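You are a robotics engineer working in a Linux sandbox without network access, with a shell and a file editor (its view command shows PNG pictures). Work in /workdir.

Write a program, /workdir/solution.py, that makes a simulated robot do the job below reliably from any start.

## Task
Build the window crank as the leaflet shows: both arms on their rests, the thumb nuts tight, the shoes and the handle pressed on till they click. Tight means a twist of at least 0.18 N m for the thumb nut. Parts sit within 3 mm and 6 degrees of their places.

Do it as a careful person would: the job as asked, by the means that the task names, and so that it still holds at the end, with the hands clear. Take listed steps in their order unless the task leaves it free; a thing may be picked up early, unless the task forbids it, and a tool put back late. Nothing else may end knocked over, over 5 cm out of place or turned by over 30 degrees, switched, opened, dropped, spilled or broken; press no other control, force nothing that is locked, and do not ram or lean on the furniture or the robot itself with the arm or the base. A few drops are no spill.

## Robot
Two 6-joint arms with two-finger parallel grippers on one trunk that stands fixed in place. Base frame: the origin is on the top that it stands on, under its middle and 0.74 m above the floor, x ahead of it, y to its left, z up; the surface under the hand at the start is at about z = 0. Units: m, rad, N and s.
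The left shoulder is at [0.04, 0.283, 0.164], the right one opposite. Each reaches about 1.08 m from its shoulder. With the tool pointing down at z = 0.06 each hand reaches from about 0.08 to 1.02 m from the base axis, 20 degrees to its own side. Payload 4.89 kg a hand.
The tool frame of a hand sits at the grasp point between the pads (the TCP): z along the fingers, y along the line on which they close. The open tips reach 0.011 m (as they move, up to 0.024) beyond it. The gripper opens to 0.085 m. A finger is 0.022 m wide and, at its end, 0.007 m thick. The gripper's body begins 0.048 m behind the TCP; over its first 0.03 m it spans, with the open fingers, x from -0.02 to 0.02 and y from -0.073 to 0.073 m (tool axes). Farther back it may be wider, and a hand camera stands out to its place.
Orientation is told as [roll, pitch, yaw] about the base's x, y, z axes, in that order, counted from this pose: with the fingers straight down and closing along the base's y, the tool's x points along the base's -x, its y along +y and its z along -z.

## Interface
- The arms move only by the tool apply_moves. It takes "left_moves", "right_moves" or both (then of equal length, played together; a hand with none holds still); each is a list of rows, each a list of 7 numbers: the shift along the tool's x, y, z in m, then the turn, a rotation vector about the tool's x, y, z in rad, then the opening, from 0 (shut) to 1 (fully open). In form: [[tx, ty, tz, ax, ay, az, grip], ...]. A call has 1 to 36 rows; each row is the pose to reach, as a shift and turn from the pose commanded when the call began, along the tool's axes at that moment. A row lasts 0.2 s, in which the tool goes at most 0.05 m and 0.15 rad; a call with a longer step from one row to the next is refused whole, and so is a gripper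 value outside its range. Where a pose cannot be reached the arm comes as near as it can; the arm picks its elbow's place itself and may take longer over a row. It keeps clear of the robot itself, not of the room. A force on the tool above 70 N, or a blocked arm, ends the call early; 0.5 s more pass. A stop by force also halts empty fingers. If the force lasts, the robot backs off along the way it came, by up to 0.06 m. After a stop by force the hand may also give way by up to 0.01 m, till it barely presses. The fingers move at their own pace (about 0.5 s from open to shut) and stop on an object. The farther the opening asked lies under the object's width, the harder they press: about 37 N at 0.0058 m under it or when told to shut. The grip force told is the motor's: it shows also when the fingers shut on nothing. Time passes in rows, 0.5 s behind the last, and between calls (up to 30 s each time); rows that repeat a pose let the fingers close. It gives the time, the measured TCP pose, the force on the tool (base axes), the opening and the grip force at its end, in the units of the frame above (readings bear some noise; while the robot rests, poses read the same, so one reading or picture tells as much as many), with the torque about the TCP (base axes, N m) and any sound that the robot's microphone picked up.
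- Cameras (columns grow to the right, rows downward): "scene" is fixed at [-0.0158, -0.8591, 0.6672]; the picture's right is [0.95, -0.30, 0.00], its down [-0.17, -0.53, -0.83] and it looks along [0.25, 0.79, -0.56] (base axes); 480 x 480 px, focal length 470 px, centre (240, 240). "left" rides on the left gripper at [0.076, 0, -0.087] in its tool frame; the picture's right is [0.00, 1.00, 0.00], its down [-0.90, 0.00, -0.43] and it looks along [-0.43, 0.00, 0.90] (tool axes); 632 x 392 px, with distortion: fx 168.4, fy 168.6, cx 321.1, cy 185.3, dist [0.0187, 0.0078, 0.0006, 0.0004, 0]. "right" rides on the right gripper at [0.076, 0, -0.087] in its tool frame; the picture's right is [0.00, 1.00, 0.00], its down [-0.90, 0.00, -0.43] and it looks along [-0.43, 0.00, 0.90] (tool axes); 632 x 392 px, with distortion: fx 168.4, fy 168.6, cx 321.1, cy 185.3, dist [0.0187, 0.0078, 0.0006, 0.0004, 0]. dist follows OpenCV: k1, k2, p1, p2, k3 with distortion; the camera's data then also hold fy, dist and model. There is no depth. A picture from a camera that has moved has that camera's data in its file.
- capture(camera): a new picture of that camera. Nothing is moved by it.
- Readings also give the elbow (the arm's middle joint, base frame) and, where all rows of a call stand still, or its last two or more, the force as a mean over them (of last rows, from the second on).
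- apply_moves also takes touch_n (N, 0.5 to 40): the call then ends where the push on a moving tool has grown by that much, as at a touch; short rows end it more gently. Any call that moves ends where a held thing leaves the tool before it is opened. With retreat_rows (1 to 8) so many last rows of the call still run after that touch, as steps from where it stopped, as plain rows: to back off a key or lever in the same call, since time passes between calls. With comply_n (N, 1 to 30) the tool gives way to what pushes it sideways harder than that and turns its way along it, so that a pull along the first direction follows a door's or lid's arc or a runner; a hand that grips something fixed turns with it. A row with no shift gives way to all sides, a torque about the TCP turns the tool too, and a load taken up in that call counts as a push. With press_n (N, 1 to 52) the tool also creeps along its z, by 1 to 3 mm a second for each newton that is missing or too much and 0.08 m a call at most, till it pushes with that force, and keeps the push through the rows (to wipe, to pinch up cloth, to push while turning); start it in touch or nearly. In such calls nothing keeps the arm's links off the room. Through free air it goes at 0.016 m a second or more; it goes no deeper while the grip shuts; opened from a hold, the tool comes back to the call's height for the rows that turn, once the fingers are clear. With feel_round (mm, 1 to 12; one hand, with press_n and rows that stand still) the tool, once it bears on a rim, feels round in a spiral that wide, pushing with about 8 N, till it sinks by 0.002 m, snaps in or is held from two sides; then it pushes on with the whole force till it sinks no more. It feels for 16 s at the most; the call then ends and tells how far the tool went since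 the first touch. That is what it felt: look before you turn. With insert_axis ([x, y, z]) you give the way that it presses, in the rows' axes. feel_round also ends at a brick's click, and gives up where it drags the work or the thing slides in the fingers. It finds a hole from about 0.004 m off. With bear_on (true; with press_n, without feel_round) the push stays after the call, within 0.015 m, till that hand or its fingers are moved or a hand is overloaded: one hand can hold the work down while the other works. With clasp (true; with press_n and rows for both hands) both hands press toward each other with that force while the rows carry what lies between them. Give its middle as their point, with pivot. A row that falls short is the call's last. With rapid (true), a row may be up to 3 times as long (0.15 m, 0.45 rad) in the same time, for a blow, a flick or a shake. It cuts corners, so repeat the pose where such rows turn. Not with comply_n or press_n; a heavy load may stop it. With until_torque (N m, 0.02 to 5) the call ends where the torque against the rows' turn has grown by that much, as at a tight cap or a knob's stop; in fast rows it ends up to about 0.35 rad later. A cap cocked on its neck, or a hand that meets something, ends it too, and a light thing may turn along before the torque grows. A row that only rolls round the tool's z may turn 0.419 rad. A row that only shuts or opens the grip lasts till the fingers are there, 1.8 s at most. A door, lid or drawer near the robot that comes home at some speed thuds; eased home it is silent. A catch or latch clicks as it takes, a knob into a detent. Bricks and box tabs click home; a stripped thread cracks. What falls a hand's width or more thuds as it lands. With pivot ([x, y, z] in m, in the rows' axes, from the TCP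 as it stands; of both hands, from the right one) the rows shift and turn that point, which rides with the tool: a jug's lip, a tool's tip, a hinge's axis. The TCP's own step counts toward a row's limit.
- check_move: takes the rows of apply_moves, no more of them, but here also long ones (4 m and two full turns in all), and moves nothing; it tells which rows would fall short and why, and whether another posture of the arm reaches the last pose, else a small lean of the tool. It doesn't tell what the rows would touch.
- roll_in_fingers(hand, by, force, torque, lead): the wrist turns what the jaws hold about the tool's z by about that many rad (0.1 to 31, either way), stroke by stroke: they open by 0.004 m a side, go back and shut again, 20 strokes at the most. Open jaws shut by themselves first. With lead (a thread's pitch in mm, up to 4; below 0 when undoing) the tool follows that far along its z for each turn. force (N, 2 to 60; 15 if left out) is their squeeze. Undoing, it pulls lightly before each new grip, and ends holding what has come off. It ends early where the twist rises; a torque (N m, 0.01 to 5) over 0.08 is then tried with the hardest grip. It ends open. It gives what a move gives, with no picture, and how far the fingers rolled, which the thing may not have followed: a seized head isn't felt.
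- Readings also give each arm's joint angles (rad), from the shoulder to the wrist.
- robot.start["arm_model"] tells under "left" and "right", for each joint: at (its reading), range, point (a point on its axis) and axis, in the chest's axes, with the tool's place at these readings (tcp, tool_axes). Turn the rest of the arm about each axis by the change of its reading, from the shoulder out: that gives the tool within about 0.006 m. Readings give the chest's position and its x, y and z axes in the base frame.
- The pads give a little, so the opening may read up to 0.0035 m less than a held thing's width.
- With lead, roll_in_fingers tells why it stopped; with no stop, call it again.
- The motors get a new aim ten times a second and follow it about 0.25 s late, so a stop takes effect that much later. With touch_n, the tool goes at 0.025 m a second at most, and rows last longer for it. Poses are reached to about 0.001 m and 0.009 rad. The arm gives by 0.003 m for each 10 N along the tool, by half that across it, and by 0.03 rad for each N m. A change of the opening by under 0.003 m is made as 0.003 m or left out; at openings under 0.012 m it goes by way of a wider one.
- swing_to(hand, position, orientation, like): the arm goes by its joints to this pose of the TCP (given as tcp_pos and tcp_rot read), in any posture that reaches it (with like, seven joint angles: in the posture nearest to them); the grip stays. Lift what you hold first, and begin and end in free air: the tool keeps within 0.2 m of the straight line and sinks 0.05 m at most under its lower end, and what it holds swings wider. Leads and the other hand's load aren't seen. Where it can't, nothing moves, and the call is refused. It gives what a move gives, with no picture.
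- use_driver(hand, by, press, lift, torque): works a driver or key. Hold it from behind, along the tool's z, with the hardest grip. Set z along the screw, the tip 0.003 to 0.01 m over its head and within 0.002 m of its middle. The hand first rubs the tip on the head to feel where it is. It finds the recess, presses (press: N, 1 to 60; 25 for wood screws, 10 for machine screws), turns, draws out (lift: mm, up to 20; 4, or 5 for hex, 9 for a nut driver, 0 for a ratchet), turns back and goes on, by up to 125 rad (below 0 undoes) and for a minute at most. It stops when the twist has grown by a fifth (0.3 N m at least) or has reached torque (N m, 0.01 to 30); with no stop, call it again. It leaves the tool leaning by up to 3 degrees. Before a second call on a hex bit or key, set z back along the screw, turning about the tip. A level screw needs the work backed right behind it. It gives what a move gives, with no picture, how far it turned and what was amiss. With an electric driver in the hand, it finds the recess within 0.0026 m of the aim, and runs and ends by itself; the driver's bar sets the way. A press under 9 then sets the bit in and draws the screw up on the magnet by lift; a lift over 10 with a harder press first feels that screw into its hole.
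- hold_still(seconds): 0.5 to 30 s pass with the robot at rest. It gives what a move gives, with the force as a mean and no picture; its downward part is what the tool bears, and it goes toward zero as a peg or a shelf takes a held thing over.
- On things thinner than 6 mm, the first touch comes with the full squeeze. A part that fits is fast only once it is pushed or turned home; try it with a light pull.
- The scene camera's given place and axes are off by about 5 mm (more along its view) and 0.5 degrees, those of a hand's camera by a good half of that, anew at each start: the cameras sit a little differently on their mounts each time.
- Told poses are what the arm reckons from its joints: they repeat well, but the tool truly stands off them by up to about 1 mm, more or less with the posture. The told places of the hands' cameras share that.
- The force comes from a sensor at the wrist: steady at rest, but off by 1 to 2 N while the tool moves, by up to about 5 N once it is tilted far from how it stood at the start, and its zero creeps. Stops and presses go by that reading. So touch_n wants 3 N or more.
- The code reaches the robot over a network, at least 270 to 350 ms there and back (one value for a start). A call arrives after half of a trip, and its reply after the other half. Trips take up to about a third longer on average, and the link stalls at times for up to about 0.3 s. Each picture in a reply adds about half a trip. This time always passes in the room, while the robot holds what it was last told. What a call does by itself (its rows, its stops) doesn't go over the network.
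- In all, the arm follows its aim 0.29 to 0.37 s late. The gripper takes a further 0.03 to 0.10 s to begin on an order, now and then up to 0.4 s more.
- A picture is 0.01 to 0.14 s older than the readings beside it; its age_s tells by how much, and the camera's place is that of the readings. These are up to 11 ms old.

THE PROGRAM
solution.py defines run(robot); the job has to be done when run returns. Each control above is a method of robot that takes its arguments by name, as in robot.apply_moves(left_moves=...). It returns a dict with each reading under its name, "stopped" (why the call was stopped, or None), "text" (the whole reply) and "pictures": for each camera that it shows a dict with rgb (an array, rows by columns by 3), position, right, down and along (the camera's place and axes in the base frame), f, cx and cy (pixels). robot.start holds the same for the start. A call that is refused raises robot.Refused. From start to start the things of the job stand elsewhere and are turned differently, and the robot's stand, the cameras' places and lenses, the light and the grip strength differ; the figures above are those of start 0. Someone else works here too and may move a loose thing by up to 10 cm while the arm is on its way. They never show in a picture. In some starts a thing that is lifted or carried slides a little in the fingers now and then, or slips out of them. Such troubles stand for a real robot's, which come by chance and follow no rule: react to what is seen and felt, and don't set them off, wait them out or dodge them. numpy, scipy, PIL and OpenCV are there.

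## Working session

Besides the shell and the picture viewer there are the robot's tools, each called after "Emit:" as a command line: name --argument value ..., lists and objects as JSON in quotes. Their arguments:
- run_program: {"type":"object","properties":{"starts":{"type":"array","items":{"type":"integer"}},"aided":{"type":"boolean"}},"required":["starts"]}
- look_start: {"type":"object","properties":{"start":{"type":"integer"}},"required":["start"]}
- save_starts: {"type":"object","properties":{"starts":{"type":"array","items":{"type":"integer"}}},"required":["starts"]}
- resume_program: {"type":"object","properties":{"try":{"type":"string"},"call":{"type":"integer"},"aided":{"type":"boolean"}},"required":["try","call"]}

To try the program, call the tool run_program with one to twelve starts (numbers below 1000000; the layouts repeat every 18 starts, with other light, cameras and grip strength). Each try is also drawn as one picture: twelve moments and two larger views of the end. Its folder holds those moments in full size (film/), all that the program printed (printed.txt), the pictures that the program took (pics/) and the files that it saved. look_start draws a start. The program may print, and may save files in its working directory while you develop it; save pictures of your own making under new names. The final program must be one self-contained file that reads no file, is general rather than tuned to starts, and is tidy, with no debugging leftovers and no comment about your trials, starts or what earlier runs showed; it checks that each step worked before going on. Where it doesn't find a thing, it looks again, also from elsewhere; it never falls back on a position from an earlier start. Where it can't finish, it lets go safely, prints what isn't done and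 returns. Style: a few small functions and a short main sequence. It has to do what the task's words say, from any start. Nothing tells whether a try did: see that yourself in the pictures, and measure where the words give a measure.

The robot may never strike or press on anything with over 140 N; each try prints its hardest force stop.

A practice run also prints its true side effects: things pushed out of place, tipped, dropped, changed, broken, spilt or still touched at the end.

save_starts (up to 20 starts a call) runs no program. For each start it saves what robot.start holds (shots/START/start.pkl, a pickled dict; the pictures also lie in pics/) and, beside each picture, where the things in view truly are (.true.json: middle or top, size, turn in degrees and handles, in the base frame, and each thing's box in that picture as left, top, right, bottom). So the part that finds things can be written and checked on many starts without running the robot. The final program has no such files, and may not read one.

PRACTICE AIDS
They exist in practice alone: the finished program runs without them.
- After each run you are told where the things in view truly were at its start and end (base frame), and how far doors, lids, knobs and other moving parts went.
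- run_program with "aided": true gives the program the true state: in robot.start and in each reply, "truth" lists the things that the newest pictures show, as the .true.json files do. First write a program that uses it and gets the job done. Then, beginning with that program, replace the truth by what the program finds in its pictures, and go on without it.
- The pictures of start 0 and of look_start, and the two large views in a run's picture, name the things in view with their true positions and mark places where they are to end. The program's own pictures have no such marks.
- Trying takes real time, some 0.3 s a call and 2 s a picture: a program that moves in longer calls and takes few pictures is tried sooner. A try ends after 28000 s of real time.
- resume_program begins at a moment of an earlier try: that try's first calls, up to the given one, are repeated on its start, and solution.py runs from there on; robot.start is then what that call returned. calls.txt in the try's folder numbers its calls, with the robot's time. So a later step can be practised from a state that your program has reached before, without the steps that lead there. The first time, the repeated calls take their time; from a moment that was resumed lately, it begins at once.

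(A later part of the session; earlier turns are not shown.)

```bash
cd /workdir && cat src/90_job.py
```

```text
# ---------------------------------------------------------------- building

STUDS = (-31.5 * MM, 31.5 * MM)
PIN = shift(0.125, 0, 0.0113)  # a shoe's seat on its arm
# How a part may stand off its seat: the handle hangs at some angle, a nut stands higher, a shoe swings with its arm.
PLAYS = {"handle": [turn(a * DEG * Y) for a in range(-40, 41, 8)],
         "nut": [shift(0, 0, z * MM) for z in (-2, 0, 4, 8)],
         "shoe": [shift(0, y * MM, 2 * MM) for y in (0, -2, 2, -4, 4)]}


def arm_seat(x):
    """An arm's tip lies on its rest, with a little more room to the lip."""
    return shift(x, 0, 0.0777) @ turn((0.25 if x > 0 else 179.75) * DEG * Z)


def check_base(cell, view):
    """Follows the base if it has been nudged. Returns whether the view shows it at its place."""
    skew = view.hand.skew
    T, sureness = refit(cell, cell.base, view, (1.5, 1.5, 0.3, 0.03, 0.03, 0.3), cell.base.pose @ skew)
    if sureness > 0.2:
        cell.move_base(T @ inv(skew))
    return sureness > 0.2


def check_seat(cell, part, view, leeway):
    """Notes how a built-in part really sits."""
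    base = cell.base.pose @ view.hand.skew
    part.seat = inv(base) @ refit(cell, part, view, leeway, base @ part.seat, axes=base[:3, :3])[0]
    cell.move_base(cell.base.pose)


def way_in(cell, kind):
    """The direction in which a part goes on."""
    return cell.base.pose[:3, 1] if kind == "handle" else -Z


def tool_for(cell, hand, seat, back=0.0):
    """The tool pose that holds the load so far short of its seat."""
    return shift(-back * way_in(cell, hand.load.kind)) @ cell.base.pose @ hand.skew @ seat @ inv(hand.hold)


def short_of(cell, hand, seat):
    """How far the load still is from its seat."""
    return (tool_for(cell, hand, seat) - hand.pose)[:3, 3] @ way_in(cell, hand.load.kind)


def bring(cell, kind, seats, hover, drop=0.0):
    """Fetches a part, holds it so far short of one of its seats, and looks at it and the base from there."""
    hand, _, goal = fetch(cell, kind, [(0, cell.base.pose @ shift(drop * Z) @ seat) for seat in seats])
    seat = shift(-drop * Z) @ inv(cell.base.pose) @ goal
    cell.travel(hand, tool_for(cell, hand, seat, hover), [tool_for(cell, hand, seat, drop)])
    view = cell.look(hand)
    if not check_base(cell, view):
        raise Trouble("the base is no longer where it was")
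    check_hold(cell, hand, view)
    hand.heard = ""
    if kind != "handle":
        cell.placing = hand.load, seat
    return hand, seat, view


def enter(cell, hand, seat, entry, depth=0.008, early=0.006):
    """Starts the load on its stud, pin or shaft, and feels for the hole if it meets something early.
    Returns how far the load is from its seat then."""
    hand.settle(tool_for(cell, hand, seat, entry + 0.005))
    touched = hand.glide(tool_for(cell, hand, seat, entry - depth), 1 * MM, touch_n=5)
    if touched and short_of(cell, hand, seat) > entry - early:
        hand.press(8, way_in(cell, hand.load.kind), feel_round=4)
    print(f"   entered {short_of(cell, hand, seat) / MM:.1f}")
    return short_of(cell, hand, seat)


def leave(cell, hand, seat):
    """Lets the load go on its seat, and makes sure that it is there."""
    part = hand.load
    hand.let_go()
    part.seat, part.clicked, cell.placing = seat, "snap" in hand.heard, (part, seat)
    cell.move_base(cell.base.pose)
    back_out(hand, 0.045)
    confirm(cell, part, hand)


def sits(cell, part, views):
    """Whether the views show a built-in part on its seat."""
    base, views = cell.base.pose @ views[0].hand.skew, [view.among(cell.besides(part)) for view in views]
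    seats = [base @ part.seat @ play for play in PLAYS.get(part.kind, [np.eye(4)])]
    leeway = (1.5, 1.5, 2, 1, 4 if part.kind == "handle" else 1, 1.5)
    T, seat = max(((fit(part.shape, seat, views, leeway, axes=base[:3, :3]), seat) for seat in seats),
                  key=lambda pair: evidence(part.shape, pair[0], views))
    off, found = difference(T, seat), support(part.shape, T, views)
    print(f"   sits {part.kind} {off[:3] @ base[:3, :3] / MM} {off[3:] @ base[:3, :3] / DEG} {found.sum() / max(len(found), 10):.2f}")
    upright = part.kind == "handle" or np.linalg.norm(off[3:]) < 4 * DEG
    if not (upright and found.sum() > 0.34 * max(len(found), 10) and np.linalg.norm(off[:3] / [3, 3, 4]) < MM):
        return False
    part.seat = inv(base) @ seat
    return True


def confirm(cell, part, hand=None):
    """Raises Trouble unless the part is seen on its seat, from where the hand is or else from other sides."""
    views = []
    for _ in range(3):
        hands = [view.hand for view in views[:1]]
        views.append(cell.look(hand) if hand and not views else cell.look_at(part.middle, 0.15, hands, views))
        if check_base(cell, views[-1]) and sits(cell, part, views[-2:]):
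            return cell.move_base(cell.base.pose)
    part.seat = None
    raise Trouble(f"the {part.kind} is not on its seat")


def came_home(cell):
    """Whether the part that left the fingers above its seat has ended on it after all."""
    part, seat = cell.placing
    cell.things = cell.besides(part)
    if len(cell.all(part.kind)) == STOCK[part.kind]:
        return False
    cell.things.append(part)
    if np.linalg.norm((carry(cell.base.pose @ seat, middle_of(part.kind)) - part.middle)[:2]) < 0.04:
        part.pose, part.seat = cell.base.pose @ seat, seat
        try:
            confirm(cell, part)
        except Trouble:
            part.seat = None
    return part.seat is not None


def hand_over(cell, point, gap, spins=SPINS):
    """Brings the nearest hand, with its fingers down and this far apart, above the point. Returns it and its pose there."""
    poses = [(hand, upright(point, rotvec(cell.base.pose)[2] + spin * DEG)) for hand in cell.hands for spin in spins]
    for hand, T in sorted(poses, key=lambda pair: np.linalg.norm(difference(pair[1], pair[0].pose) * [9, 9, 9, 1, 1, 1])):
        if cell.reaches(hand, [T], MM, gaps=[gap]):
            hand.set_gap(gap)
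            cell.travel(hand, shift(0.02 * Z) @ T, [T])
            return hand, shift((cell.base.pose @ hand.skew - cell.base.pose)[:3, 3]) @ T
    raise NoWay(f"no hand can reach {np.round(point, 3)}")


def spun(seat):
    return [seat @ turn(spin * DEG * Z) for spin in SPINS]


def set_in(cell, kind, seats, entry, drop=0.0):
    hand, seat, _ = bring(cell, kind, seats, max(entry + 0.012, 0.05), drop)
    enter(cell, hand, seat, entry)
    hand.glide(shift((drop - 0.003 - short_of(cell, hand, seat)) * Z) @ hand.aim, 2 * MM, touch_n=8)
    print(f"   short {short_of(cell, hand, seat) / MM:.1f}")
    if short_of(cell, hand, seat) > drop + 0.0035:
        check_hold(cell, hand, cell.look(hand))
    if short_of(cell, hand, seat) > drop + 0.0035:
        raise Trouble(f"the {kind} does not go down to its seat")
    leave(cell, hand, seat)


def screw_nut(cell, x):
    hand, seat, _ = bring(cell, "nut", spun(shift(x, 0, 0.1115)), 0.021)
    if not 0.003 < enter(cell, hand, seat, 0.0126, 0.011, 0.002) < 0.0115:
        raise Trouble("the nut does not sit on its stud's end")
    hand.screw()
    leave(cell, hand, seat)


def tighten(cell, x):
    """Takes the nut anew and makes sure that it is tight now that both are on."""
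    hand, T = hand_over(cell, built(cell, "nut", x).middle + (tip_reach(0.0256) - 0.005) * Z, 0.038)
    hand.settle(shift(0.012 * Z) @ T)
    tight = not hand.glide(T, 3 * MM, touch_n=5) and hand.screw()
    hand.set_gap(0.038)
    back_out(hand)
    if not tight:
        raise Trouble("the nut does not come tight")


def push_home(hand, way, what):
    """Pushes harder and harder until there is a click."""
    start = hand.aim
    for depth in np.arange(1, 15, 1.5):
        if "snap" in hand.heard or -hand.force @ way > 35:
            break
        hand.follow([shift(depth * MM * way) @ start] * 3)
        print(f"   {(hand.pose - start)[:3, 3] @ way / MM:.1f}:{-hand.force @ way:.0f}:{hand.opening / MM:.1f}", end="")
    print()
    hand.glide(hand.pose)
    if "snap" not in hand.heard:
        raise Trouble(f"the {what} did not click")


def slide_on(cell, hand, seat, entry):
    if enter(cell, hand, seat, entry, entry - 0.002) > entry / 2:
        raise Trouble(f"the {hand.load.kind} does not go on")


def built(cell, kind, x):
    """The part of the kind that is built in on this side of the base."""
    return next(part for part in cell.all(kind) if part.seat is not None and part.seat[0, 3] * x > 0)


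def pin_of(cell, x, view):
    """The seat of the shoe on this side, as the view shows its arm."""
    arm = built(cell, "arm", x)
    check_seat(cell, arm, view, (0.4, 0.4, 0.3, 0.05, 0.05, 1.5))
    return arm.seat @ PIN


def set_shoe(cell, x):
    hand, seat, view = bring(cell, "shoe", spun(built(cell, "arm", x).seat @ PIN), 0.025)
    pin = pin_of(cell, x, view)
    seat[:3, 3] = pin[:3, 3]
    slide_on(cell, hand, seat, 0.011)
    leave(cell, hand, pin)


def straighten(cell, x):
    """Draws an arm that has swung aside back to the middle of its rest, by shutting the fingers across its shoe."""
    shoe, place = built(cell, "shoe", x), arm_seat(x) @ PIN
    for _ in range(3):
        view = cell.look_at(shoe.middle, 0.15)
        if check_base(cell, view):
            shoe.seat = pin_of(cell, x, view) @ shift(0, 0, 2 * MM)
            cell.move_base(cell.base.pose)
            print(f"   pin {shoe.seat[:3, 3] / MM}")
            if abs(shoe.seat[1, 3] - place[1, 3]) < 1.2 * MM:
                return
            hand, T = hand_over(cell, carry(cell.base.pose @ place, tip_reach(0.018) * Z), 0.04, (0, 180, -20, 20, 160, 200))
            hand.settle(shift(0.012 * Z) @ T)
            if not hand.glide(T, 3 * MM, touch_n=5):
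                hand.set_gap(0.013)
            hand.set_gap(0.04)
            back_out(hand)
    raise Trouble("the arm does not lie straight on its rest")


def press_shoe(cell, x):
    """Presses the shoe down with the shut fingers' tips."""
    shoe = built(cell, "shoe", x)
    straighten(cell, x)
    if not shoe.clicked:
        hand, T = hand_over(cell, shoe.middle + (0.008 + tip_reach(0)) * Z, 0.0)
        hand.heard = ""
        hand.glide(shift(0.003 * Z) @ T)
        hand.glide(shift(-0.006 * Z) @ T, 2 * MM, touch_n=5)
        push_home(hand, -Z, "shoe")
        shoe.clicked = True
        back_out(hand)
        straighten(cell, x)


def fit_handle(cell):
    worm, hanging = cell.all("worm")[0], frame([0, -0.052, 0.08], X, -Z)
    hand, seat, view = bring(cell, "handle", [hanging @ turn(roll * DEG * Y) for roll in (-90, 90, -75, 75, -60, 60)], 0.024)
    check_seat(cell, worm, view, (0.7, 1, 0.3, 0.3, 0.1, 1))
    axis = worm.seat @ shift(0, 0, -0.08)
    slide_on(cell, hand, axis @ seat, 0.014)
    push_home(hand, way_in(cell, "handle"), "handle")
    leave(cell, hand, axis @ hanging)


def set_worm(cell):
    set_in(cell, "worm", [shift(0, 0, 0.08)], 0.016)


def set_bushing(cell, x):
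    set_in(cell, "bushing", spun(shift(x, 0, 0.0715)), 0.0472, drop=0.018)


def set_arm(cell, x):
    set_in(cell, "arm", [arm_seat(x)], 0.035)


def set_cover(cell):
    set_in(cell, "cover", [shift(0, 0, 0.082) @ turn(a * Z) for a in (0, np.pi)], 0.0307)


def at_both_ends(*steps):
    return [(name, functools.partial(step, x=x)) for x in STUDS for name, step in steps]


STEPS = [("looking over the bench", get_to_know),
         ("worm", set_worm),
         *at_both_ends(("bushing", set_bushing)),
         *at_both_ends(("arm", set_arm)),
         ("cover", set_cover),
         *at_both_ends(("thumb nut on", screw_nut)),
         *at_both_ends(("thumb nut tight", tighten)),
         *at_both_ends(("shoe on", set_shoe), ("shoe clicked", press_shoe)),
         ("handle", fit_handle)]


def free_hands(cell):
    """Backs both hands away from the work, and lays down what they still hold."""
    for hand in cell.hands:
        if hand.load:
            put_back(cell, hand)
        elif hand.pose[2, 3] < 0.15:
            hand.let_go()
            back_out(hand, 0.04)


def attempt(cell, step, tries=7):
    cell.berth, cell.barred, cell.placing = BERTH, [], None
    for tried in range(tries):
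        try:
            if tried:
                free_hands(cell)
            if tried and step is not get_to_know:
                find_base_again(cell)
            if not (cell.placing and came_home(cell)):
                step(cell)
            return
        except Trouble as trouble:
            print(f"Trouble: {trouble}")
    raise Trouble(f"it failed {tries} times")


def run(robot):
    cell = Cell(robot)
    for done, (_, step) in enumerate(STEPS):
        try:
            attempt(cell, step)
        except Trouble:
            print("Not done:", ", ".join(name for name, _ in STEPS[done:]))
            break
    with contextlib.suppress(Trouble):
        free_hands(cell)
        for hand in cell.hands:
            cell.park(hand)
```

```bash
cd /workdir && cat src/10_geometry.py src/20_shape.py src/30_parts.py
```

```text
import collections
import contextlib
import functools
import itertools
import re

import cv2
import numpy as np
from scipy.spatial.transform import Rotation

MM = 0.001
DEG = np.pi / 180
X, Y, Z = np.eye(3)


# ---------------------------------------------------------------- frames (4 x 4 matrices)

def unit(v):
    return np.asarray(v, float) / np.linalg.norm(v)


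def shift(x, y=None, z=None):
    T = np.eye(4)
    T[:3, 3] = x if y is None else (x, y, z)
    return T


def turn(vector):
    T = np.eye(4)
    T[:3, :3] = cv2.Rodrigues(np.asarray(vector, float))[0]
    return T


def frame(origin, z, x):
    """The frame with this z axis whose x axis comes nearest to the given one."""
    z = unit(z)
    y = unit(np.cross(z, x))
    T = shift(origin)
    T[:3, :3] = np.array([np.cross(y, z), y, z]).T
    return T


def inv(T):
    return np.linalg.inv(T)


def carry(T, points):
    return np.asarray(points, float) @ T[:3, :3].T + T[:3, 3]


def rotvec(T):
    return Rotation.from_matrix(T[:3, :3]).as_rotvec()


def heading(angle):
    return np.array([np.cos(angle), np.sin(angle), 0.0])


def angle_between(a, b):
    return np.arccos(np.clip(unit(a) @ unit(b), -1, 1))


def square_to(v):
    return unit(np.cross(v, np.eye(3)[np.argmin(np.abs(v))]))


def distance(A, B):
    return np.linalg.norm(A[:3, 3] - B[:3, 3])


def nudged(T, step):
    """T shifted by step[:3] and turned about its origin by step[3:], both in the outer frame."""
    out = turn(step[3:]) @ T
    out[:3, 3] = T[:3, 3] + step[:3]
    return out


def difference(T, start):
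    return np.r_[T[:3, 3] - start[:3, 3], rotvec(T @ inv(start))]


# ---------------------------------------------------------------- shapes

Solid = collections.namedtuple("Solid", "place half round material")


class Shape:
    """A thing as boxes and rods, with points along the edges that a picture shows. Given in mm."""

    def __init__(self, material=None, spacing=1.5):
        self.material, self.spacing = material, spacing
        self.solids, self.rods = [], []
        self.points, self.tangents = np.zeros((2, 0, 3))

    def made_of(self, material):
        self.material = material
        return self

    def _along(self, length):
        n = max(2, round(length / self.spacing))
        return (np.arange(n)[:, None] + 0.5) / n

    def _add(self, points, tangents):
        self.points = np.r_[self.points, points * MM]
        self.tangents = np.r_[self.tangents, np.broadcast_to(tangents, points.shape)]
        return self

    def line(self, *corners):
        corners = np.array(corners, float)
        for a, b in zip(corners, corners[1:]):
            self._add(a + self._along(np.linalg.norm(b - a)) * (b - a), unit(b - a))
        return self

    def outline(self, x, y, z):
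        return self.line((x, y, z), (x, -y, z), (-x, -y, z), (-x, y, z), (x, y, z))

    def ring(self, centre, axis, radius, start=0, sweep=360):
        u = square_to(axis) if sweep == 360 else X
        v = np.cross(axis, u)
        a = (start + sweep * self._along(sweep * DEG * radius)) * DEG
        return self._add(centre + radius * (np.cos(a) * u + np.sin(a) * v), np.cos(a) * v - np.sin(a) * u)

    def box(self, xs, ys, zs, edges=False, place=np.eye(4)):
        low, high = np.sort(np.array([xs, ys, zs], float)).T
        self.solids.append(Solid(place @ shift((low + high) / 2 * MM), (high - low) / 2 * MM, False, self.material))
        for a, b in itertools.combinations(itertools.product(xs, ys, zs), 2):
            if edges and np.count_nonzero(np.subtract(a, b)) == 1:
                self.line(a, b)
        return self

    def rod(self, a, b, radius, rims=(True, True), sides=True):
        a, b = np.array(a, float), np.array(b, float)
        axis, length = unit(b - a), np.linalg.norm(b - a)
        self.solids.append(Solid(frame((a + b) / 2 * MM, axis, square_to(axis)),
                                 np.array([radius, radius, length / 2]) * MM, True, self.material))
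        if sides:
            self.rods.append(((a + self._along(length) * (b - a)) * MM, axis, radius * MM))
        for end in itertools.compress((a, b), rims):
            self.ring(end, axis, radius)
        return self

    def stacked(self):
        places, halves, rounds, _ = map(np.array, zip(*self.solids))
        return inv(places), halves[:, None], rounds[:, None]

    def skin(self):
        """Points on the corners and rims of all solids."""
        corners = np.array(list(itertools.product((-1, 0, 1), (-1, 0, 1), (-1, 1))))
        rims = corners / np.maximum(np.linalg.norm(corners[:, :2], axis=1, keepdims=True) * [1, 1, 0], 1)
        return np.concatenate([carry(s.place, (rims if s.round else corners) * s.half) for s in self.solids])

    def size(self):
        return np.linalg.norm(self.skin, axis=1).max()

    def local(self, T, points):
        """The points in the frame of each solid."""
        back = self.stacked[0] @ inv(T)
        return points @ back[:, :3, :3].transpose(0, 2, 1) + back[:, None, :3, 3]

    def edges(self, T, eye):
        """Points and tangents of all edges at pose T, with the rods' outlines as seen from eye."""
        eye = carry(inv(T), eye)
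        points, tangents = [self.points], [self.tangents]
        for spine, axis, radius in self.rods:
            out = eye - spine[0] - (eye - spine[0]) @ axis * axis
            c = min(radius / np.linalg.norm(out), 1.0)
            sideways = np.sqrt(1 - c * c) * np.cross(axis, unit(out))
            points += [spine + radius * (c * unit(out) + side * sideways) for side in (-1, 1)]
            tangents += [np.broadcast_to(axis, spine.shape)] * 2
        return carry(T, np.concatenate(points)), np.concatenate(tangents) @ T[:3, :3].T

    def hides(self, T, points, eye, margin=-0.15 * MM):
        """For each solid at pose T, which of the points it hides from eye."""
        _, halves, rounds = self.stacked
        halves = halves + margin
        start = self.local(T, points)
        way = self.local(T, eye[None]) - start + 1e-12
        a, b = (-halves - start) / way, (halves - start) / way
        enter, leave = np.maximum(np.minimum(a, b).max(2), 0), np.minimum(np.maximum(a, b).min(2), 1)
        start, way = start[..., :2], way[..., :2]
        nearest = np.clip(-(start * way).sum(2) / (way * way).sum(2), enter, leave)
        off_axis = np.linalg.norm(start + nearest[..., None] * way, axis=2)
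        return (enter < leave) & (~rounds | (off_axis < halves[..., 0]))

    def clearance(self, T, points):
        """The distance of each point from the shape at pose T."""
        _, halves, rounds = self.stacked
        x, y, z = np.abs(self.local(T, points)).transpose(2, 0, 1)
        offsets = np.stack([np.where(rounds, np.hypot(x, y), x), np.where(rounds, 0, y), z], -1)
        return np.linalg.norm(np.maximum(offsets - halves, 0), axis=2).min(0)


# ---------------------------------------------------------------- the things of the job

def base_shape():
    """x runs along the base, and the crank side is at -y."""
    s = Shape("wood", 3).box((-180, 180), (-45, 45), (0, 62))
    s.made_of("grey").box((-172.4, 172.4), (-30.6, 30.6), (62, 65)).outline(172.4, 30.6, 65)
    for k, j in itertools.product((-1, 1), repeat=2):
        s.box((k * 5.75, k * 49.9), (j * 25.9, j * 30.1), (65, 90.1), edges=True).ring((k * 100, j * 20, 67.7), Z, 3)
    for k in (-1, 1):
        s.box((-5.75, 5.75), (k * 25.9, k * 30.1), (65, 75), edges=True)
        s.rod((k * 31.5, 0, 65), (k * 31.5, 0, 111.7), 3.85, (True, False)).ring((k * 31.5, 0, 112.7), Z, 2.9)
        s.box((k * 146.5, k * 167.4), (-10.3, 11), (65, 77.3), edges=True)
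        s.box((k * 146.5, k * 167.4), (-12.6, -10.3), (65, 83.2), edges=True)
    return s


def arm_shape():
    s = Shape("grey", 2).rod((0, 0, 0), (0, 0, 4), 22, (False, False), False).ring((0, 0, 4), Z, 4.1)
    s.ring((0, 0, 4), Z, 22.2, 35, 45).ring((0, 0, 4), Z, 22.2, -80, 45).ring((126.9, 0, 4), Z, 8.2, -90, 180)
    for k in (-1, 1):
        s.line((20, k * 11.8, 4), (35.3, k * 8.2, 4), (126.9, k * 8.2, 4))
    s.box((20, 133), (-8, 8), (0, 4))
    return s.rod((125, 0, 4), (125, 0, 14), 3.5, (False, False), False)


def worm_shape():
    s = Shape("brass").rod((0, -24.7, 0), (0, 24.7, 0), 7.8).made_of("grey")
    return s.rod((0, 24.7, 0), (0, 35.6, 0), 5, (False, True)).rod((0, -24.7, 0), (0, -66, 0), 4.6, (False, True))


def handle_shape():
    """The socket's mouth is at the origin and faces +y; the arm runs along x."""
    s = Shape("grey").rod((0, 0, 0), (0, -22, 0), 9.35).ring((0, 0, 0), Y, 5.5)
    s.box((9.35, 57.5), (-21.3, -15.2), (-4.6, 4.6), edges=True)
    return s.rod((53, -25, 0), (53, -43, 0), 9.45, (False, False)).rod((53, -43, 0), (53, -46.2, 0), 6.8, (False, True), False)


def cover_shape():
    s = Shape("grey", 2).box((-56.1, 56.1), (-29.1, 29.1), (10, 18), edges=True)
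    for k in (-1, 1):
        s.rod((k * 31.5, 0, 0), (k * 31.5, 0, 10), 9, (False, False), False).ring((k * 31.5, 0, 18), Z, 4.5)
    return s


def board_shape(*blocks):
    s = Shape("wood", 4).box((-90, 90), (-145, 145), (0, 9)).outline(90, 145, 9)
    for xs, y, top in blocks:
        s.box(xs, (y - 4, y + 4), (9, top))
    return s


def leaflet_shape():
    """Its foot lies along x, and it leans back towards +y."""
    s = Shape("grey", 6).box((-210, 210), (0, 172), (0, 297), place=turn(-27 * DEG * X))
    return s.line((-210, 67, 132), (-210, 0, 0), (210, 0, 0), (210, 67, 132))


def bored(shape, radius, *heights):
    for z in heights:
        shape.ring((0, 0, z), Z, radius)
    return shape


SHAPES = {
    "base": base_shape(),
    "leaflet": leaflet_shape(),
    "foot": Shape().rod((0, 0, 0), (0, 0, 30), 76),
    "board": board_shape(),
    "gear board": board_shape(*[((-79, 79), y, 21) for y in (-15, 83, 121)]),
    "worm board": board_shape(*[((-62, -38), y, 26) for y in (61, 119)]),
    "worm": worm_shape(),
    "arm": arm_shape(),
    "cover": cover_shape(),
    "handle": handle_shape(),
    "bushing": bored(Shape("white", 1).rod((0, 0, -6), (0, 0, 6), 10.75), 4.55, -6, 6),
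    "shoe": bored(Shape("black", 1).rod((0, 0, -7), (0, 0, 5.5), 8.8, (True, False)).rod((0, 0, 5.5), (0, 0, 6.5), 8.1, (False, True), False),
                  4.6, -7),
    "nut": bored(Shape("brass", 1).rod((0, 0, -5.2), (0, 0, 5.2), 12.8).rod((0, 0, -11.4), (0, 0, -5.2), 6.6, (True, False)),
                 4.15, -11.4, 5.5),
}
STOCK = {"cover": 1, "arm": 2, "worm": 1, "handle": 1, "nut": 2, "bushing": 2, "shoe": 2}
ROUND = ("bushing", "shoe", "nut")


class Thing:
    """Something on the bench. A part that has been built in has a seat: its pose in the base's frame."""

    def __init__(self, kind, pose):
        self.kind, self.pose, self.seat = kind, pose, None
        self.shape = SHAPES[kind]
        self.width = 0.0  # between the pads, while it is held
        self.clicked = False

    @property
    def middle(self):
        return carry(self.pose, middle_of(self.kind))


@functools.cache
def middle_of(kind):
    skin = SHAPES[kind].skin
    return np.zeros(3) if kind in ROUND else (skin.min(0) + skin.max(0)) / 2
```

```bash
cd /workdir && cat src/40_view.py src/45_find.py src/50_arm.py
```

```text
# ---------------------------------------------------------------- pictures

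MOUNT = frame([0.0762, 0, -0.0865], [-0.4305, 0, 0.9026], Y)
TONES = np.array([[0.33, 0.34, 0.33], [1, -1, 0], [0.5, 0.5, -1]], np.float32)
MATERIALS = ("table", "wood", "brass", "grey", "white", "black")


def hues(rgb):
    """Brightness, redness and blueness, as logarithms."""
    r, g, b = np.log(cv2.GaussianBlur(rgb.astype(np.float32), (0, 0), 0.7) + 4).transpose(2, 0, 1)
    return g, r - g, b - g


def table_hue(rgb):
    """The greenest common hue of a picture; all other hues are taken against it."""
    _, red, blue = hues(rgb)
    steps = np.arange(-0.5, 0.3, 0.01)
    counts = cv2.GaussianBlur(np.histogram2d(red.ravel(), blue.ravel(), [steps, steps])[0], (0, 0), 1)
    best = np.argmax(counts * np.exp(-20 * np.maximum(steps[:-1, None], -0.22)))
    return steps[list(np.unravel_index(best, counts.shape))] + 0.005


def paint(rgb, table):
    """For each material, how much each pixel looks like it."""
    light, red, blue = hues(rgb)
    red, blue = red - np.float32(table[0]), blue - np.float32(table[1])

    def near(r, b, r_range, b_range):
        return np.exp(-((red - r) / r_range) ** 4 - ((blue - b) / b_range) ** 4)

    table, wood, grey = near(0, 0, 0.045, 0.07), near(0.35, -0.27, 0.14, 0.2), near(0.115, 0.03, 0.065, 0.14)
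    ground = table + wood + np.float32(1e-3)
    light = light - cv2.blur(light * ground, (41, 41)) / cv2.blur(ground, (41, 41))
    white = np.clip(0.5 + (light + 0.1) / 0.3, 0, 1)
    black = np.clip(0.5 - (light + 0.2) / 0.3, 0, 1) * near(0.11, 0.03, 0.09, 0.17)
    brass = np.clip(0.5 - (blue + 0.55) / 0.15, 0, 1)
    return dict(zip(MATERIALS, (table, wood, brass, grey, grey * white, black)))


def sample(image, pixels):
    return cv2.remap(image, np.atleast_3d(pixels).astype(np.float32), None, cv2.INTER_LINEAR)


class View:
    """A picture of a hand's camera, with the balls that fill the robot's arms at that moment."""

    def __init__(self, picture, hand, balls):
        self.picture, self.hand, self.balls = picture, hand, balls
        self.tool = frame(picture["position"], picture["along"], picture["right"]) @ inv(MOUNT)
        self.blockers = [(gripper_shape(hand.opening), self.tool)]

    def among(self, things):
        """Names the things that may hide what is looked for next."""
        self.blockers[1:] = [(thing.shape, thing.pose) for thing in things if "board" not in thing.kind]
        return self

    def slopes(self):
        tones = cv2.GaussianBlur(cv2.transform(self.picture["rgb"].astype(np.float32), TONES), (0, 0), 0.8)
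        return np.dstack([cv2.Sobel(tones, -1, *way, scale=1 / 8) for way in ((1, 0), (0, 1))])

    def faint(self):
        """The slope that an edge needs to stand out from the grain."""
        return 4 + 1.5 * np.median(np.abs(self.slopes[::3, ::3, 0]))

    def materials(self):
        return paint(self.picture["rgb"], self.hand.table_hue)

    @property
    def camera(self):
        return self.tool @ self.hand.mount

    @property
    def eye(self):
        return self.camera[:3, 3]

    def project(self, points):
        lens = self.picture
        x, y, z = np.moveaxis(carry(inv(self.camera), points), -1, 0)
        x, y = np.array([x, y]) / np.maximum(z, 1e-3)
        k1, k2, p1, p2, k3 = lens["dist"]
        r2 = np.minimum(x * x + y * y, 9)
        gain = 1 + r2 * (k1 + r2 * (k2 + r2 * k3))
        return np.stack([lens["f"] * (x * gain + 2 * p1 * x * y + p2 * (r2 + 2 * x * x)) + lens["cx"] - 0.5,
                         lens["fy"] * (y * gain + 2 * p2 * x * y + p1 * (r2 + 2 * y * y)) + lens["cy"] - 0.5], -1)

    def hidden_by(self, shape, T, points, margin):
        eye = self.eye
        rays, offset = points - eye, T[:3, 3] - eye
        sideways = offset @ offset - (rays @ offset) ** 2 / (rays * rays).sum(1)
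        hidden = sideways < (shape.size + margin) ** 2
        hidden[hidden] = shape.hides(T, points[hidden], eye, margin).any(0)
        return hidden

    def sees(self, points, border=3):
        """Which of the points are in the picture and not behind the robot or a blocker."""
        pixels = self.project(points)
        seen = ((pixels > border) & (pixels < np.array(self.picture["rgb"].shape[1::-1]) - 1 - border)).all(1)
        for shape, T in self.blockers:
            seen[seen] = ~self.hidden_by(shape, T, points[seen], 1.5 * MM)
        rays, spans = (points[seen] - self.eye).astype(np.float32), self.balls[:, :3] - self.eye
        far = np.linalg.norm(rays, axis=1, keepdims=True)
        grazing = np.sqrt(np.maximum((spans * spans).sum(1) - self.balls[:, 3] ** 2, 0))
        seen[seen] = ~((rays / far @ spans.T.astype(np.float32) > grazing) & (far > grazing - 0.03)).any(1)
        return seen

    def edges(self, shape, T, reach):
        """Looks for the shape's edges within reach pixels of where they should be. For each point: its place,
        the pixels that it moves across its edge for a shift, the pixels that it is off, and the edge's clarity."""
        points, tangents = shape.edges(T, self.eye)
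        keep = self.sees(points, reach + 2)
        keep[keep] = ~shape.hides(T, points[keep], self.eye).any(0)
        points, tangents = points[keep], tangents[keep]
        if not len(points):
            return points, points, np.zeros(0), np.zeros(0)
        pixels = self.project(points)
        rates = (self.project(points[:, None] + 1e-5 * np.eye(3)) - pixels[:, None]) / 1e-5
        normals = np.einsum("ni,nij->nj", tangents, rates) @ [[0, 1], [-1, 0]]
        normals /= np.linalg.norm(normals, axis=1, keepdims=True) + 1e-9
        offsets = np.arange(-reach - 0.5, reach + 0.6, 0.5)
        slopes = sample(self.slopes, pixels[:, None] + offsets[:, None] * normals[:, None])
        across = slopes[..., :3] * normals[:, None, :1] + slopes[..., 3:] * normals[:, None, 1:]
        strength = np.linalg.norm(across, axis=2)
        before, here, after = strength[:, :-2], strength[:, 1:-1], strength[:, 2:]
        peaks = np.where((here >= before) & (here >= after), here * np.exp(-(offsets[1:-1] / reach) ** 2), 0)
        best = np.arange(len(points)), peaks.argmax(1)
        before, here, after = before[best], here[best], after[best]
        misses = offsets[best[1] + 1] + np.clip(0.25 * (before - after) / np.minimum(before - 2 * here + after, -1e-6), -0.25, 0.25)
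        square = np.minimum(here ** 2 / ((slopes[best[0], best[1] + 1] ** 2).sum(1) + 1e-6) / 0.8, 1)
        clarity = (peaks[best] > 0) * square * here ** 2 / (here ** 2 + self.faint ** 2)
        return points, np.einsum("nij,nj->ni", rates, normals), misses, clarity


def fit(shape, start, views, leeway, reaches=(4, 2.5, 1.5, 1.5), axes=np.eye(3), calibrate=False):
    """The pose near start at which the shape's edges lie on those of the views. Leeway is how far it may be off
    along and about the axes, in mm and degrees. With calibrate the camera's mount is corrected as well."""
    T, hand = start, views[0].hand
    scale = np.repeat([MM, DEG], 3)
    prior = np.zeros((12, 12))
    prior[:6, :6] = np.kron(np.eye(2), axes.T) / (np.array(leeway) * scale)[:, None]
    prior[6:, 6:] = np.diag(1 / (np.array([3, 3, 4, 0.4, 0.4, 0.4]) * scale))
    count = 12 if calibrate else 6
    for reach in reaches:
        rows, misses, weights = [], [], []
        for view in views:
            points, rates, miss, clarity = view.edges(shape, T, reach)
            R = view.camera[:3, :3]
            rows.append(np.c_[rates, np.cross(points - T[:3, 3], rates), -rates @ R, -np.cross(points - view.eye, rates) @ R])
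            misses.append(miss)
            weights.append(clarity * min(1, 60 / max(len(miss), 1)) / 0.4 ** 2)
        rows, misses, weights = np.concatenate(rows)[:, :count], np.concatenate(misses), np.concatenate(weights)
        stiffness = (prior.T @ prior)[:count, :count]
        strain = np.r_[difference(T, start), difference(inv(MOUNT) @ hand.mount, np.eye(4))][:count]
        step = np.zeros(count)
        for _ in range(4):
            weighted = rows.T * (weights / (1 + ((misses - rows @ step) * 3 / reach) ** 2))
            step = np.linalg.solve(weighted @ rows + stiffness, weighted @ misses - stiffness @ strain)
        T = nudged(T, step[:6])
        if calibrate:
            hand.mount = hand.mount @ nudged(np.eye(4), step[6:])
    return T


def support(shape, T, views):
    """For each edge point in sight, from 0 to 1, how well the views bear it out."""
    found = [view.edges(shape, T, 1.5) for view in views]
    return np.concatenate([clarity * np.exp(-(misses / 0.8) ** 2) for _, _, misses, clarity in found])


def evidence(shape, T, views):
    return (support(shape, T, views) - 0.35).sum()


# ---------------------------------------------------------------- finding things

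PITCH = 2 * MM
GROUND = np.stack(np.meshgrid(np.arange(-0.04, 0.66, PITCH), np.arange(-1, 1, PITCH), 0, indexing="ij"), -1)[:, :, 0]
# The height of each kind's origin as it usually lies, and the height of the outline that it shows from above.
HEIGHTS = {"base": (0, 64), "leaflet": (0, 5), "board": (0, 9), "worm": (25, 25), "arm": (21, 25), "cover": (7, 25),
           "handle": (18, 18), "bushing": (12, 13), "shoe": (12, 12), "nut": (15, 15)}
# The heights on which each kind can lie level.
RESTS = collections.defaultdict(lambda: (0, 9), worm=(0, 9, 17.2), arm=(0, 9, 21))
# The ways in which each kind can lie there: either side up, and the handle also propped on its socket or its knob.
LIES = collections.defaultdict(lambda: [np.eye(4), turn(np.pi * X)], worm=[np.eye(4)], arm=[np.eye(4)], cover=[np.eye(4)])
LIES["handle"] += [turn(17.5 * DEG * Y) @ turn(-90 * DEG * X), turn(-23.5 * DEG * Y) @ turn(90 * DEG * X)]
LEAFLET_FOOT = Shape("grey").box((-210, 210), (0, 24), (0, 1)).made_of("any").box((-215, 215), (24, 50), (0, 1))


@functools.cache
def stencils(kind):
    """Filters, one per material, that answer to the kind's top view, for each way that it may lie;
    also their stride on the ground grid and their radius."""
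    shape = LEAFLET_FOOT if kind == "leaflet" else SHAPES[kind]
    middle = (shape.skin.min(0) + shape.skin.max(0)) / 2 * [1, 1, 0]
    stride = 1 if kind in STOCK else 3
    radius = int(np.linalg.norm((shape.skin - middle)[:, :2], axis=1).max() / PITCH / stride) + 7
    steps = np.arange(-radius, radius + 1) * PITCH * stride
    points = np.stack(np.meshgrid(steps, steps, -1, indexing="ij"), -1).reshape(-1, 3)
    found = []
    for lie in np.array(LIES[kind][:4 if kind == "handle" else 1]) @ shift(-middle):
        labels, filters = np.full(len(points), "", object), {}
        for solid, hidden in zip(shape.solids, shape.hides(lie, points, 1e3 * Z, 0)):
            labels[hidden] = solid.material
        for material in set(labels) - {"", "any"}:
            inside = (labels == material).reshape(len(steps), -1)
            gaps = cv2.distanceTransform((~inside).astype(np.uint8), cv2.DIST_L2, 5)
            around = (gaps > 1.5 / stride) & (gaps < 1.5 + 4 / stride) & (labels != "any").reshape(gaps.shape)
            filters[material] = (inside / inside.sum() - around / around.sum()).astype(np.float32)
        for yaw in [0] if kind in ROUND else range(0, 360, 6 if kind in STOCK else 3):
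            spin = cv2.getRotationMatrix2D((radius, radius), yaw, 1)
            found.append((turn(yaw * DEG * Z) @ lie, {m: cv2.warpAffine(f, spin, f.shape) / len(filters) for m, f in filters.items()}))
    return found, stride, steps[-1]


def window(centre, radius):
    return tuple(slice(max(0, int((c - radius - low) / PITCH)), max(1, int((c + radius - low) / PITCH)))
                 for c, low in zip(centre[:2], GROUND[0, 0]))


def top_view(view, points, known):
    """The materials that the view shows at a grid of points, and where it shows them rather than the known things."""
    rays = points.reshape(-1, 3) - view.eye
    seen = view.among(()).sees(view.eye + rays)
    for thing in known:
        seen[seen] = ~view.hidden_by(thing.shape, thing.pose, view.eye - rays[seen] * view.eye[2] / rays[0, 2], 3 * MM)
    seen, pixels = seen.reshape(points.shape[:2]), view.project(points)
    return {name: np.where(seen, sample(image, pixels), np.float32(0.3)) for name, image in view.materials.items()}, seen


def sighting(kind, view, known, centre, radius, open_ground):
    """The pose within radius of centre at which the view looks most like the kind, after its score from 0 to 1."""
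    origin, face = np.array(HEIGHTS[kind]) * MM
    lies, stride, rim = stencils(kind)
    points, allowed = (grid[window(centre, radius + rim)][::stride, ::stride] for grid in (GROUND, open_ground))
    points = points + face * Z
    if min(points.shape) == 0:
        return 0, None
    maps, _ = top_view(view, points, [thing for thing in known if "board" not in thing.kind])
    allowed = allowed & (np.linalg.norm((points - centre)[..., :2], axis=2) < radius)
    best = 0, None
    for lie, filters in lies:
        scores = allowed * sum(cv2.filter2D(maps[m] - 0.3, -1, f, borderType=cv2.BORDER_CONSTANT) for m, f in filters.items())
        if scores.max() > best[0]:
            best = scores.max(), shift(points.reshape(-1, 3)[scores.argmax()] + (origin - face) * Z) @ lie
    return best


def meeting_point(views, points):
    """The point nearest to the rays from each view's eye through its point."""
    squares = [np.eye(3) - np.outer(*[unit(point - view.eye)] * 2) for view, point in zip(views, points)]
    return np.linalg.solve(sum(squares) + 1e-3 * np.eye(3), sum(S @ p for S, p in zip(squares, points)) + 1e-3 * points[0])


def refined(shape, poses, views, tilt):
    """The best of the poses after fitting, each free to tilt by about so many degrees."""
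    for reaches, kept in (((5,), 30), ((3,), 8), ((3, 2, 1.5, 1.5), 1)):
        poses = [fit(shape, T, views, (4, 4, 4, tilt, tilt, 15), reaches) for T in poses]
        poses = sorted(poses, key=lambda T: -evidence(shape, T, views))[:kept]
    return poses[0]


def resting(kind, poses):
    """The poses, set down on each of the heights on which the kind can lie."""
    return [shift(0, 0, rest * MM - lowest(SHAPES[kind], T)) @ T for T in poses for rest in RESTS[kind]]


def measure(kind, views, sighted):
    """The full pose of a part from close views and the poses at which they sighted it. A part is taken to lie
    level, on the table or on its board, unless the views speak clearly for a lean."""
    shape, middle = SHAPES[kind], middle_of(kind)
    centre = shift(meeting_point(views, [carry(T, middle) for T in sighted]))
    spins = [0] if kind in ROUND else [np.arctan2(T[1, 0], T[0, 0]) + a for T in sighted for a in (0, np.pi)]
    levels = [[centre @ turn(spin * Z) @ lie @ shift(-middle) for spin in spins] for lie in LIES[kind]]
    levels = resting(kind, [refined(shape, resting(kind, poses), views, 0.01) for poses in levels])
    level = max((fit(shape, T, views, (3, 3, 0.3, 0.01, 0.01, 5)) for T in levels), key=lambda T: evidence(shape, T, views))
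    tilts = (25, 55, 90, 125, 155) if kind in ROUND else (10, 22)
    turns = [turn(tilt * DEG * heading(a)) for tilt in tilts for a in np.arange(0, 360, 30) * DEG]
    lies = [np.eye(4)] if kind in ROUND else [shift(-carry(T, middle)) @ T for T in (level, sighted[0])]
    leaning = refined(shape, resting(kind, [centre @ R @ lie for R in turns for lie in lies]), views, 15)
    gain = (evidence(shape, leaning, views) - evidence(shape, level, views)) / max(len(support(shape, level, views)), 1)
    return leaning if gain > 0.09 and (kind not in ROUND or abs(leaning[2, 2]) < np.cos(7 * DEG)) else level


def lowest(shape, T):
    return carry(T, shape.skin)[:, 2].min()
# ---------------------------------------------------------------- the arms' reach

DOWN = np.diag([-1.0, 1.0, -1.0, 1.0])
JOINTS = [0, 1, 3, 4, 5, 6]
PARKS = [np.array([pan, -0.3, 1.0, 0.7, np.pi / 2, 0.0]) for pan in (-0.7, 0.0, 0.55)]
EASE = np.array([0.3, 0.0, 1.9, 1.9, np.pi / 2, 0.0])
HAND_BALLS = np.array([[0, 0, -0.085, 0.04], [0, 0.038, -0.07, 0.03], [0, -0.038, -0.07, 0.03],
                       [0.082, 0, -0.099, 0.032], [0.05, 0, -0.12, 0.025]])


def upright(position, yaw=0.0):
    """A tool pose with the fingers straight down."""
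    return shift(position) @ turn(yaw * Z) @ DOWN


def balls_along(a, b, radius, count):
    return np.c_[np.linspace(a, b, count), np.full(count, radius)]


def ball_gap(a, b):
    return (np.linalg.norm(a[:, None, :3] - b[None, :, :3], axis=2) - a[:, None, 3] - b[None, :, 3]).min()


class Arm:
    """The links of one arm. The left one is reckoned as the mirror image of a right one."""

    def __init__(self, start, side):
        model = start["arm_model"][side]
        self.mirror = np.diag([1.0, -1.0 if side == "left" else 1.0, 1.0, 1.0])
        points = carry(self.mirror, np.array(model["point"])[JOINTS] + start["chest position"])
        tcp = carry(self.mirror, np.add(model["tcp"], start["chest position"]))
        across = heading(model["at"][0] + np.pi / 2)
        flat = points - np.outer(points @ across, across)
        link = unit(carry(self.mirror, model["axis"][5]))
        self.root = points[0]
        self.offsets = (points - self.root) @ across
        self.upper, self.fore = np.linalg.norm(flat[2:4] - flat[1:3], axis=1)
        self.wrist = abs((points[5] - points[4]) @ link)
        self.tool = np.linalg.norm(np.cross(tcp - points[4], link))
        self.limits = np.array(model["range"])[JOINTS] + [0.04, -0.04]

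    def solve(self, T):
        """The joint angles for a tool pose, elbow up; None if it is out of reach."""
        T = self.mirror @ T @ self.mirror
        z = T[:3, 2]
        centre = T[:3, 3] - self.tool * z - self.root
        radius = np.hypot(*centre[:2])
        if radius < self.offsets[4] + 0.02:
            return None
        pan = np.arctan2(centre[1], centre[0]) - np.arcsin(self.offsets[4] / radius)
        forward, across = heading(pan), heading(pan + np.pi / 2)
        if abs(z @ across) > 0.93:
            return None
        link = unit(np.cross(z, across))
        out, up = (centre - self.wrist * link) @ np.c_[forward, Z]
        bend = (out ** 2 + up ** 2 - self.upper ** 2 - self.fore ** 2) / (2 * self.upper * self.fore)
        if abs(bend) > 0.97:
            return None
        bend = np.arccos(bend)
        lift = np.arctan2(out, up) - np.arctan2(self.fore * np.sin(bend), self.upper + self.fore * np.cos(bend))
        nod = lift + bend + np.arctan2(link[2], link @ forward)
        roll = np.arctan2(T[:3, 1] @ link, -T[:3, 0] @ link)
        angles = np.array([pan, lift, bend, nod, np.arccos(z @ across), roll])
        return angles if ((self.limits[:, 0] < angles) & (angles < self.limits[:, 1])).all() else None

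    def chain(self, angles):
        """The tool pose at these angles, and balls that fill the arm's root, its forearm and its hand."""
        pan, lift, bend, nod, swing, roll = angles
        forward, across = heading(pan), heading(pan + np.pi / 2)
        upper, fore, link = (np.sin(a) * forward + np.cos(a) * Z
                             for a in (lift, lift + bend, lift + bend - nod + np.pi / 2))
        z = np.cos(swing) * across + np.sin(swing) * np.cross(across, link)
        elbow = self.root + self.upper * upper
        wrist = elbow + self.fore * fore + self.offsets[3] * across
        knuckle = wrist + (self.offsets[4] - self.offsets[3]) * across
        centre = knuckle + self.wrist * link
        T = frame(centre + self.tool * z, z, -link) @ turn(roll * Z)
        side = self.offsets[1] * across
        root = np.r_[balls_along(self.root - 0.15 * Z, self.root + 0.02 * Z, 0.066, 5),
                     balls_along(self.root, self.root + 1.1 * side, 0.062, 4),
                     balls_along(self.root + side, elbow + side, 0.055, 10)]
        forearm = np.r_[balls_along(elbow + 1.1 * side, elbow, 0.062, 4), balls_along(elbow, wrist, 0.045, 10)]
        hand = np.r_[balls_along(wrist - 0.02 * across, knuckle, 0.042, 4),
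                     balls_along(knuckle - 0.02 * link, centre, 0.042, 4),
                     balls_along(centre - 0.02 * z, centre + 0.14 * z, 0.04, 5),
                     np.c_[carry(T, HAND_BALLS[:, :3]), HAND_BALLS[:, 3]]]
        return (self.mirror @ T @ self.mirror, *(balls @ self.mirror for balls in (root, forearm, hand)))
```

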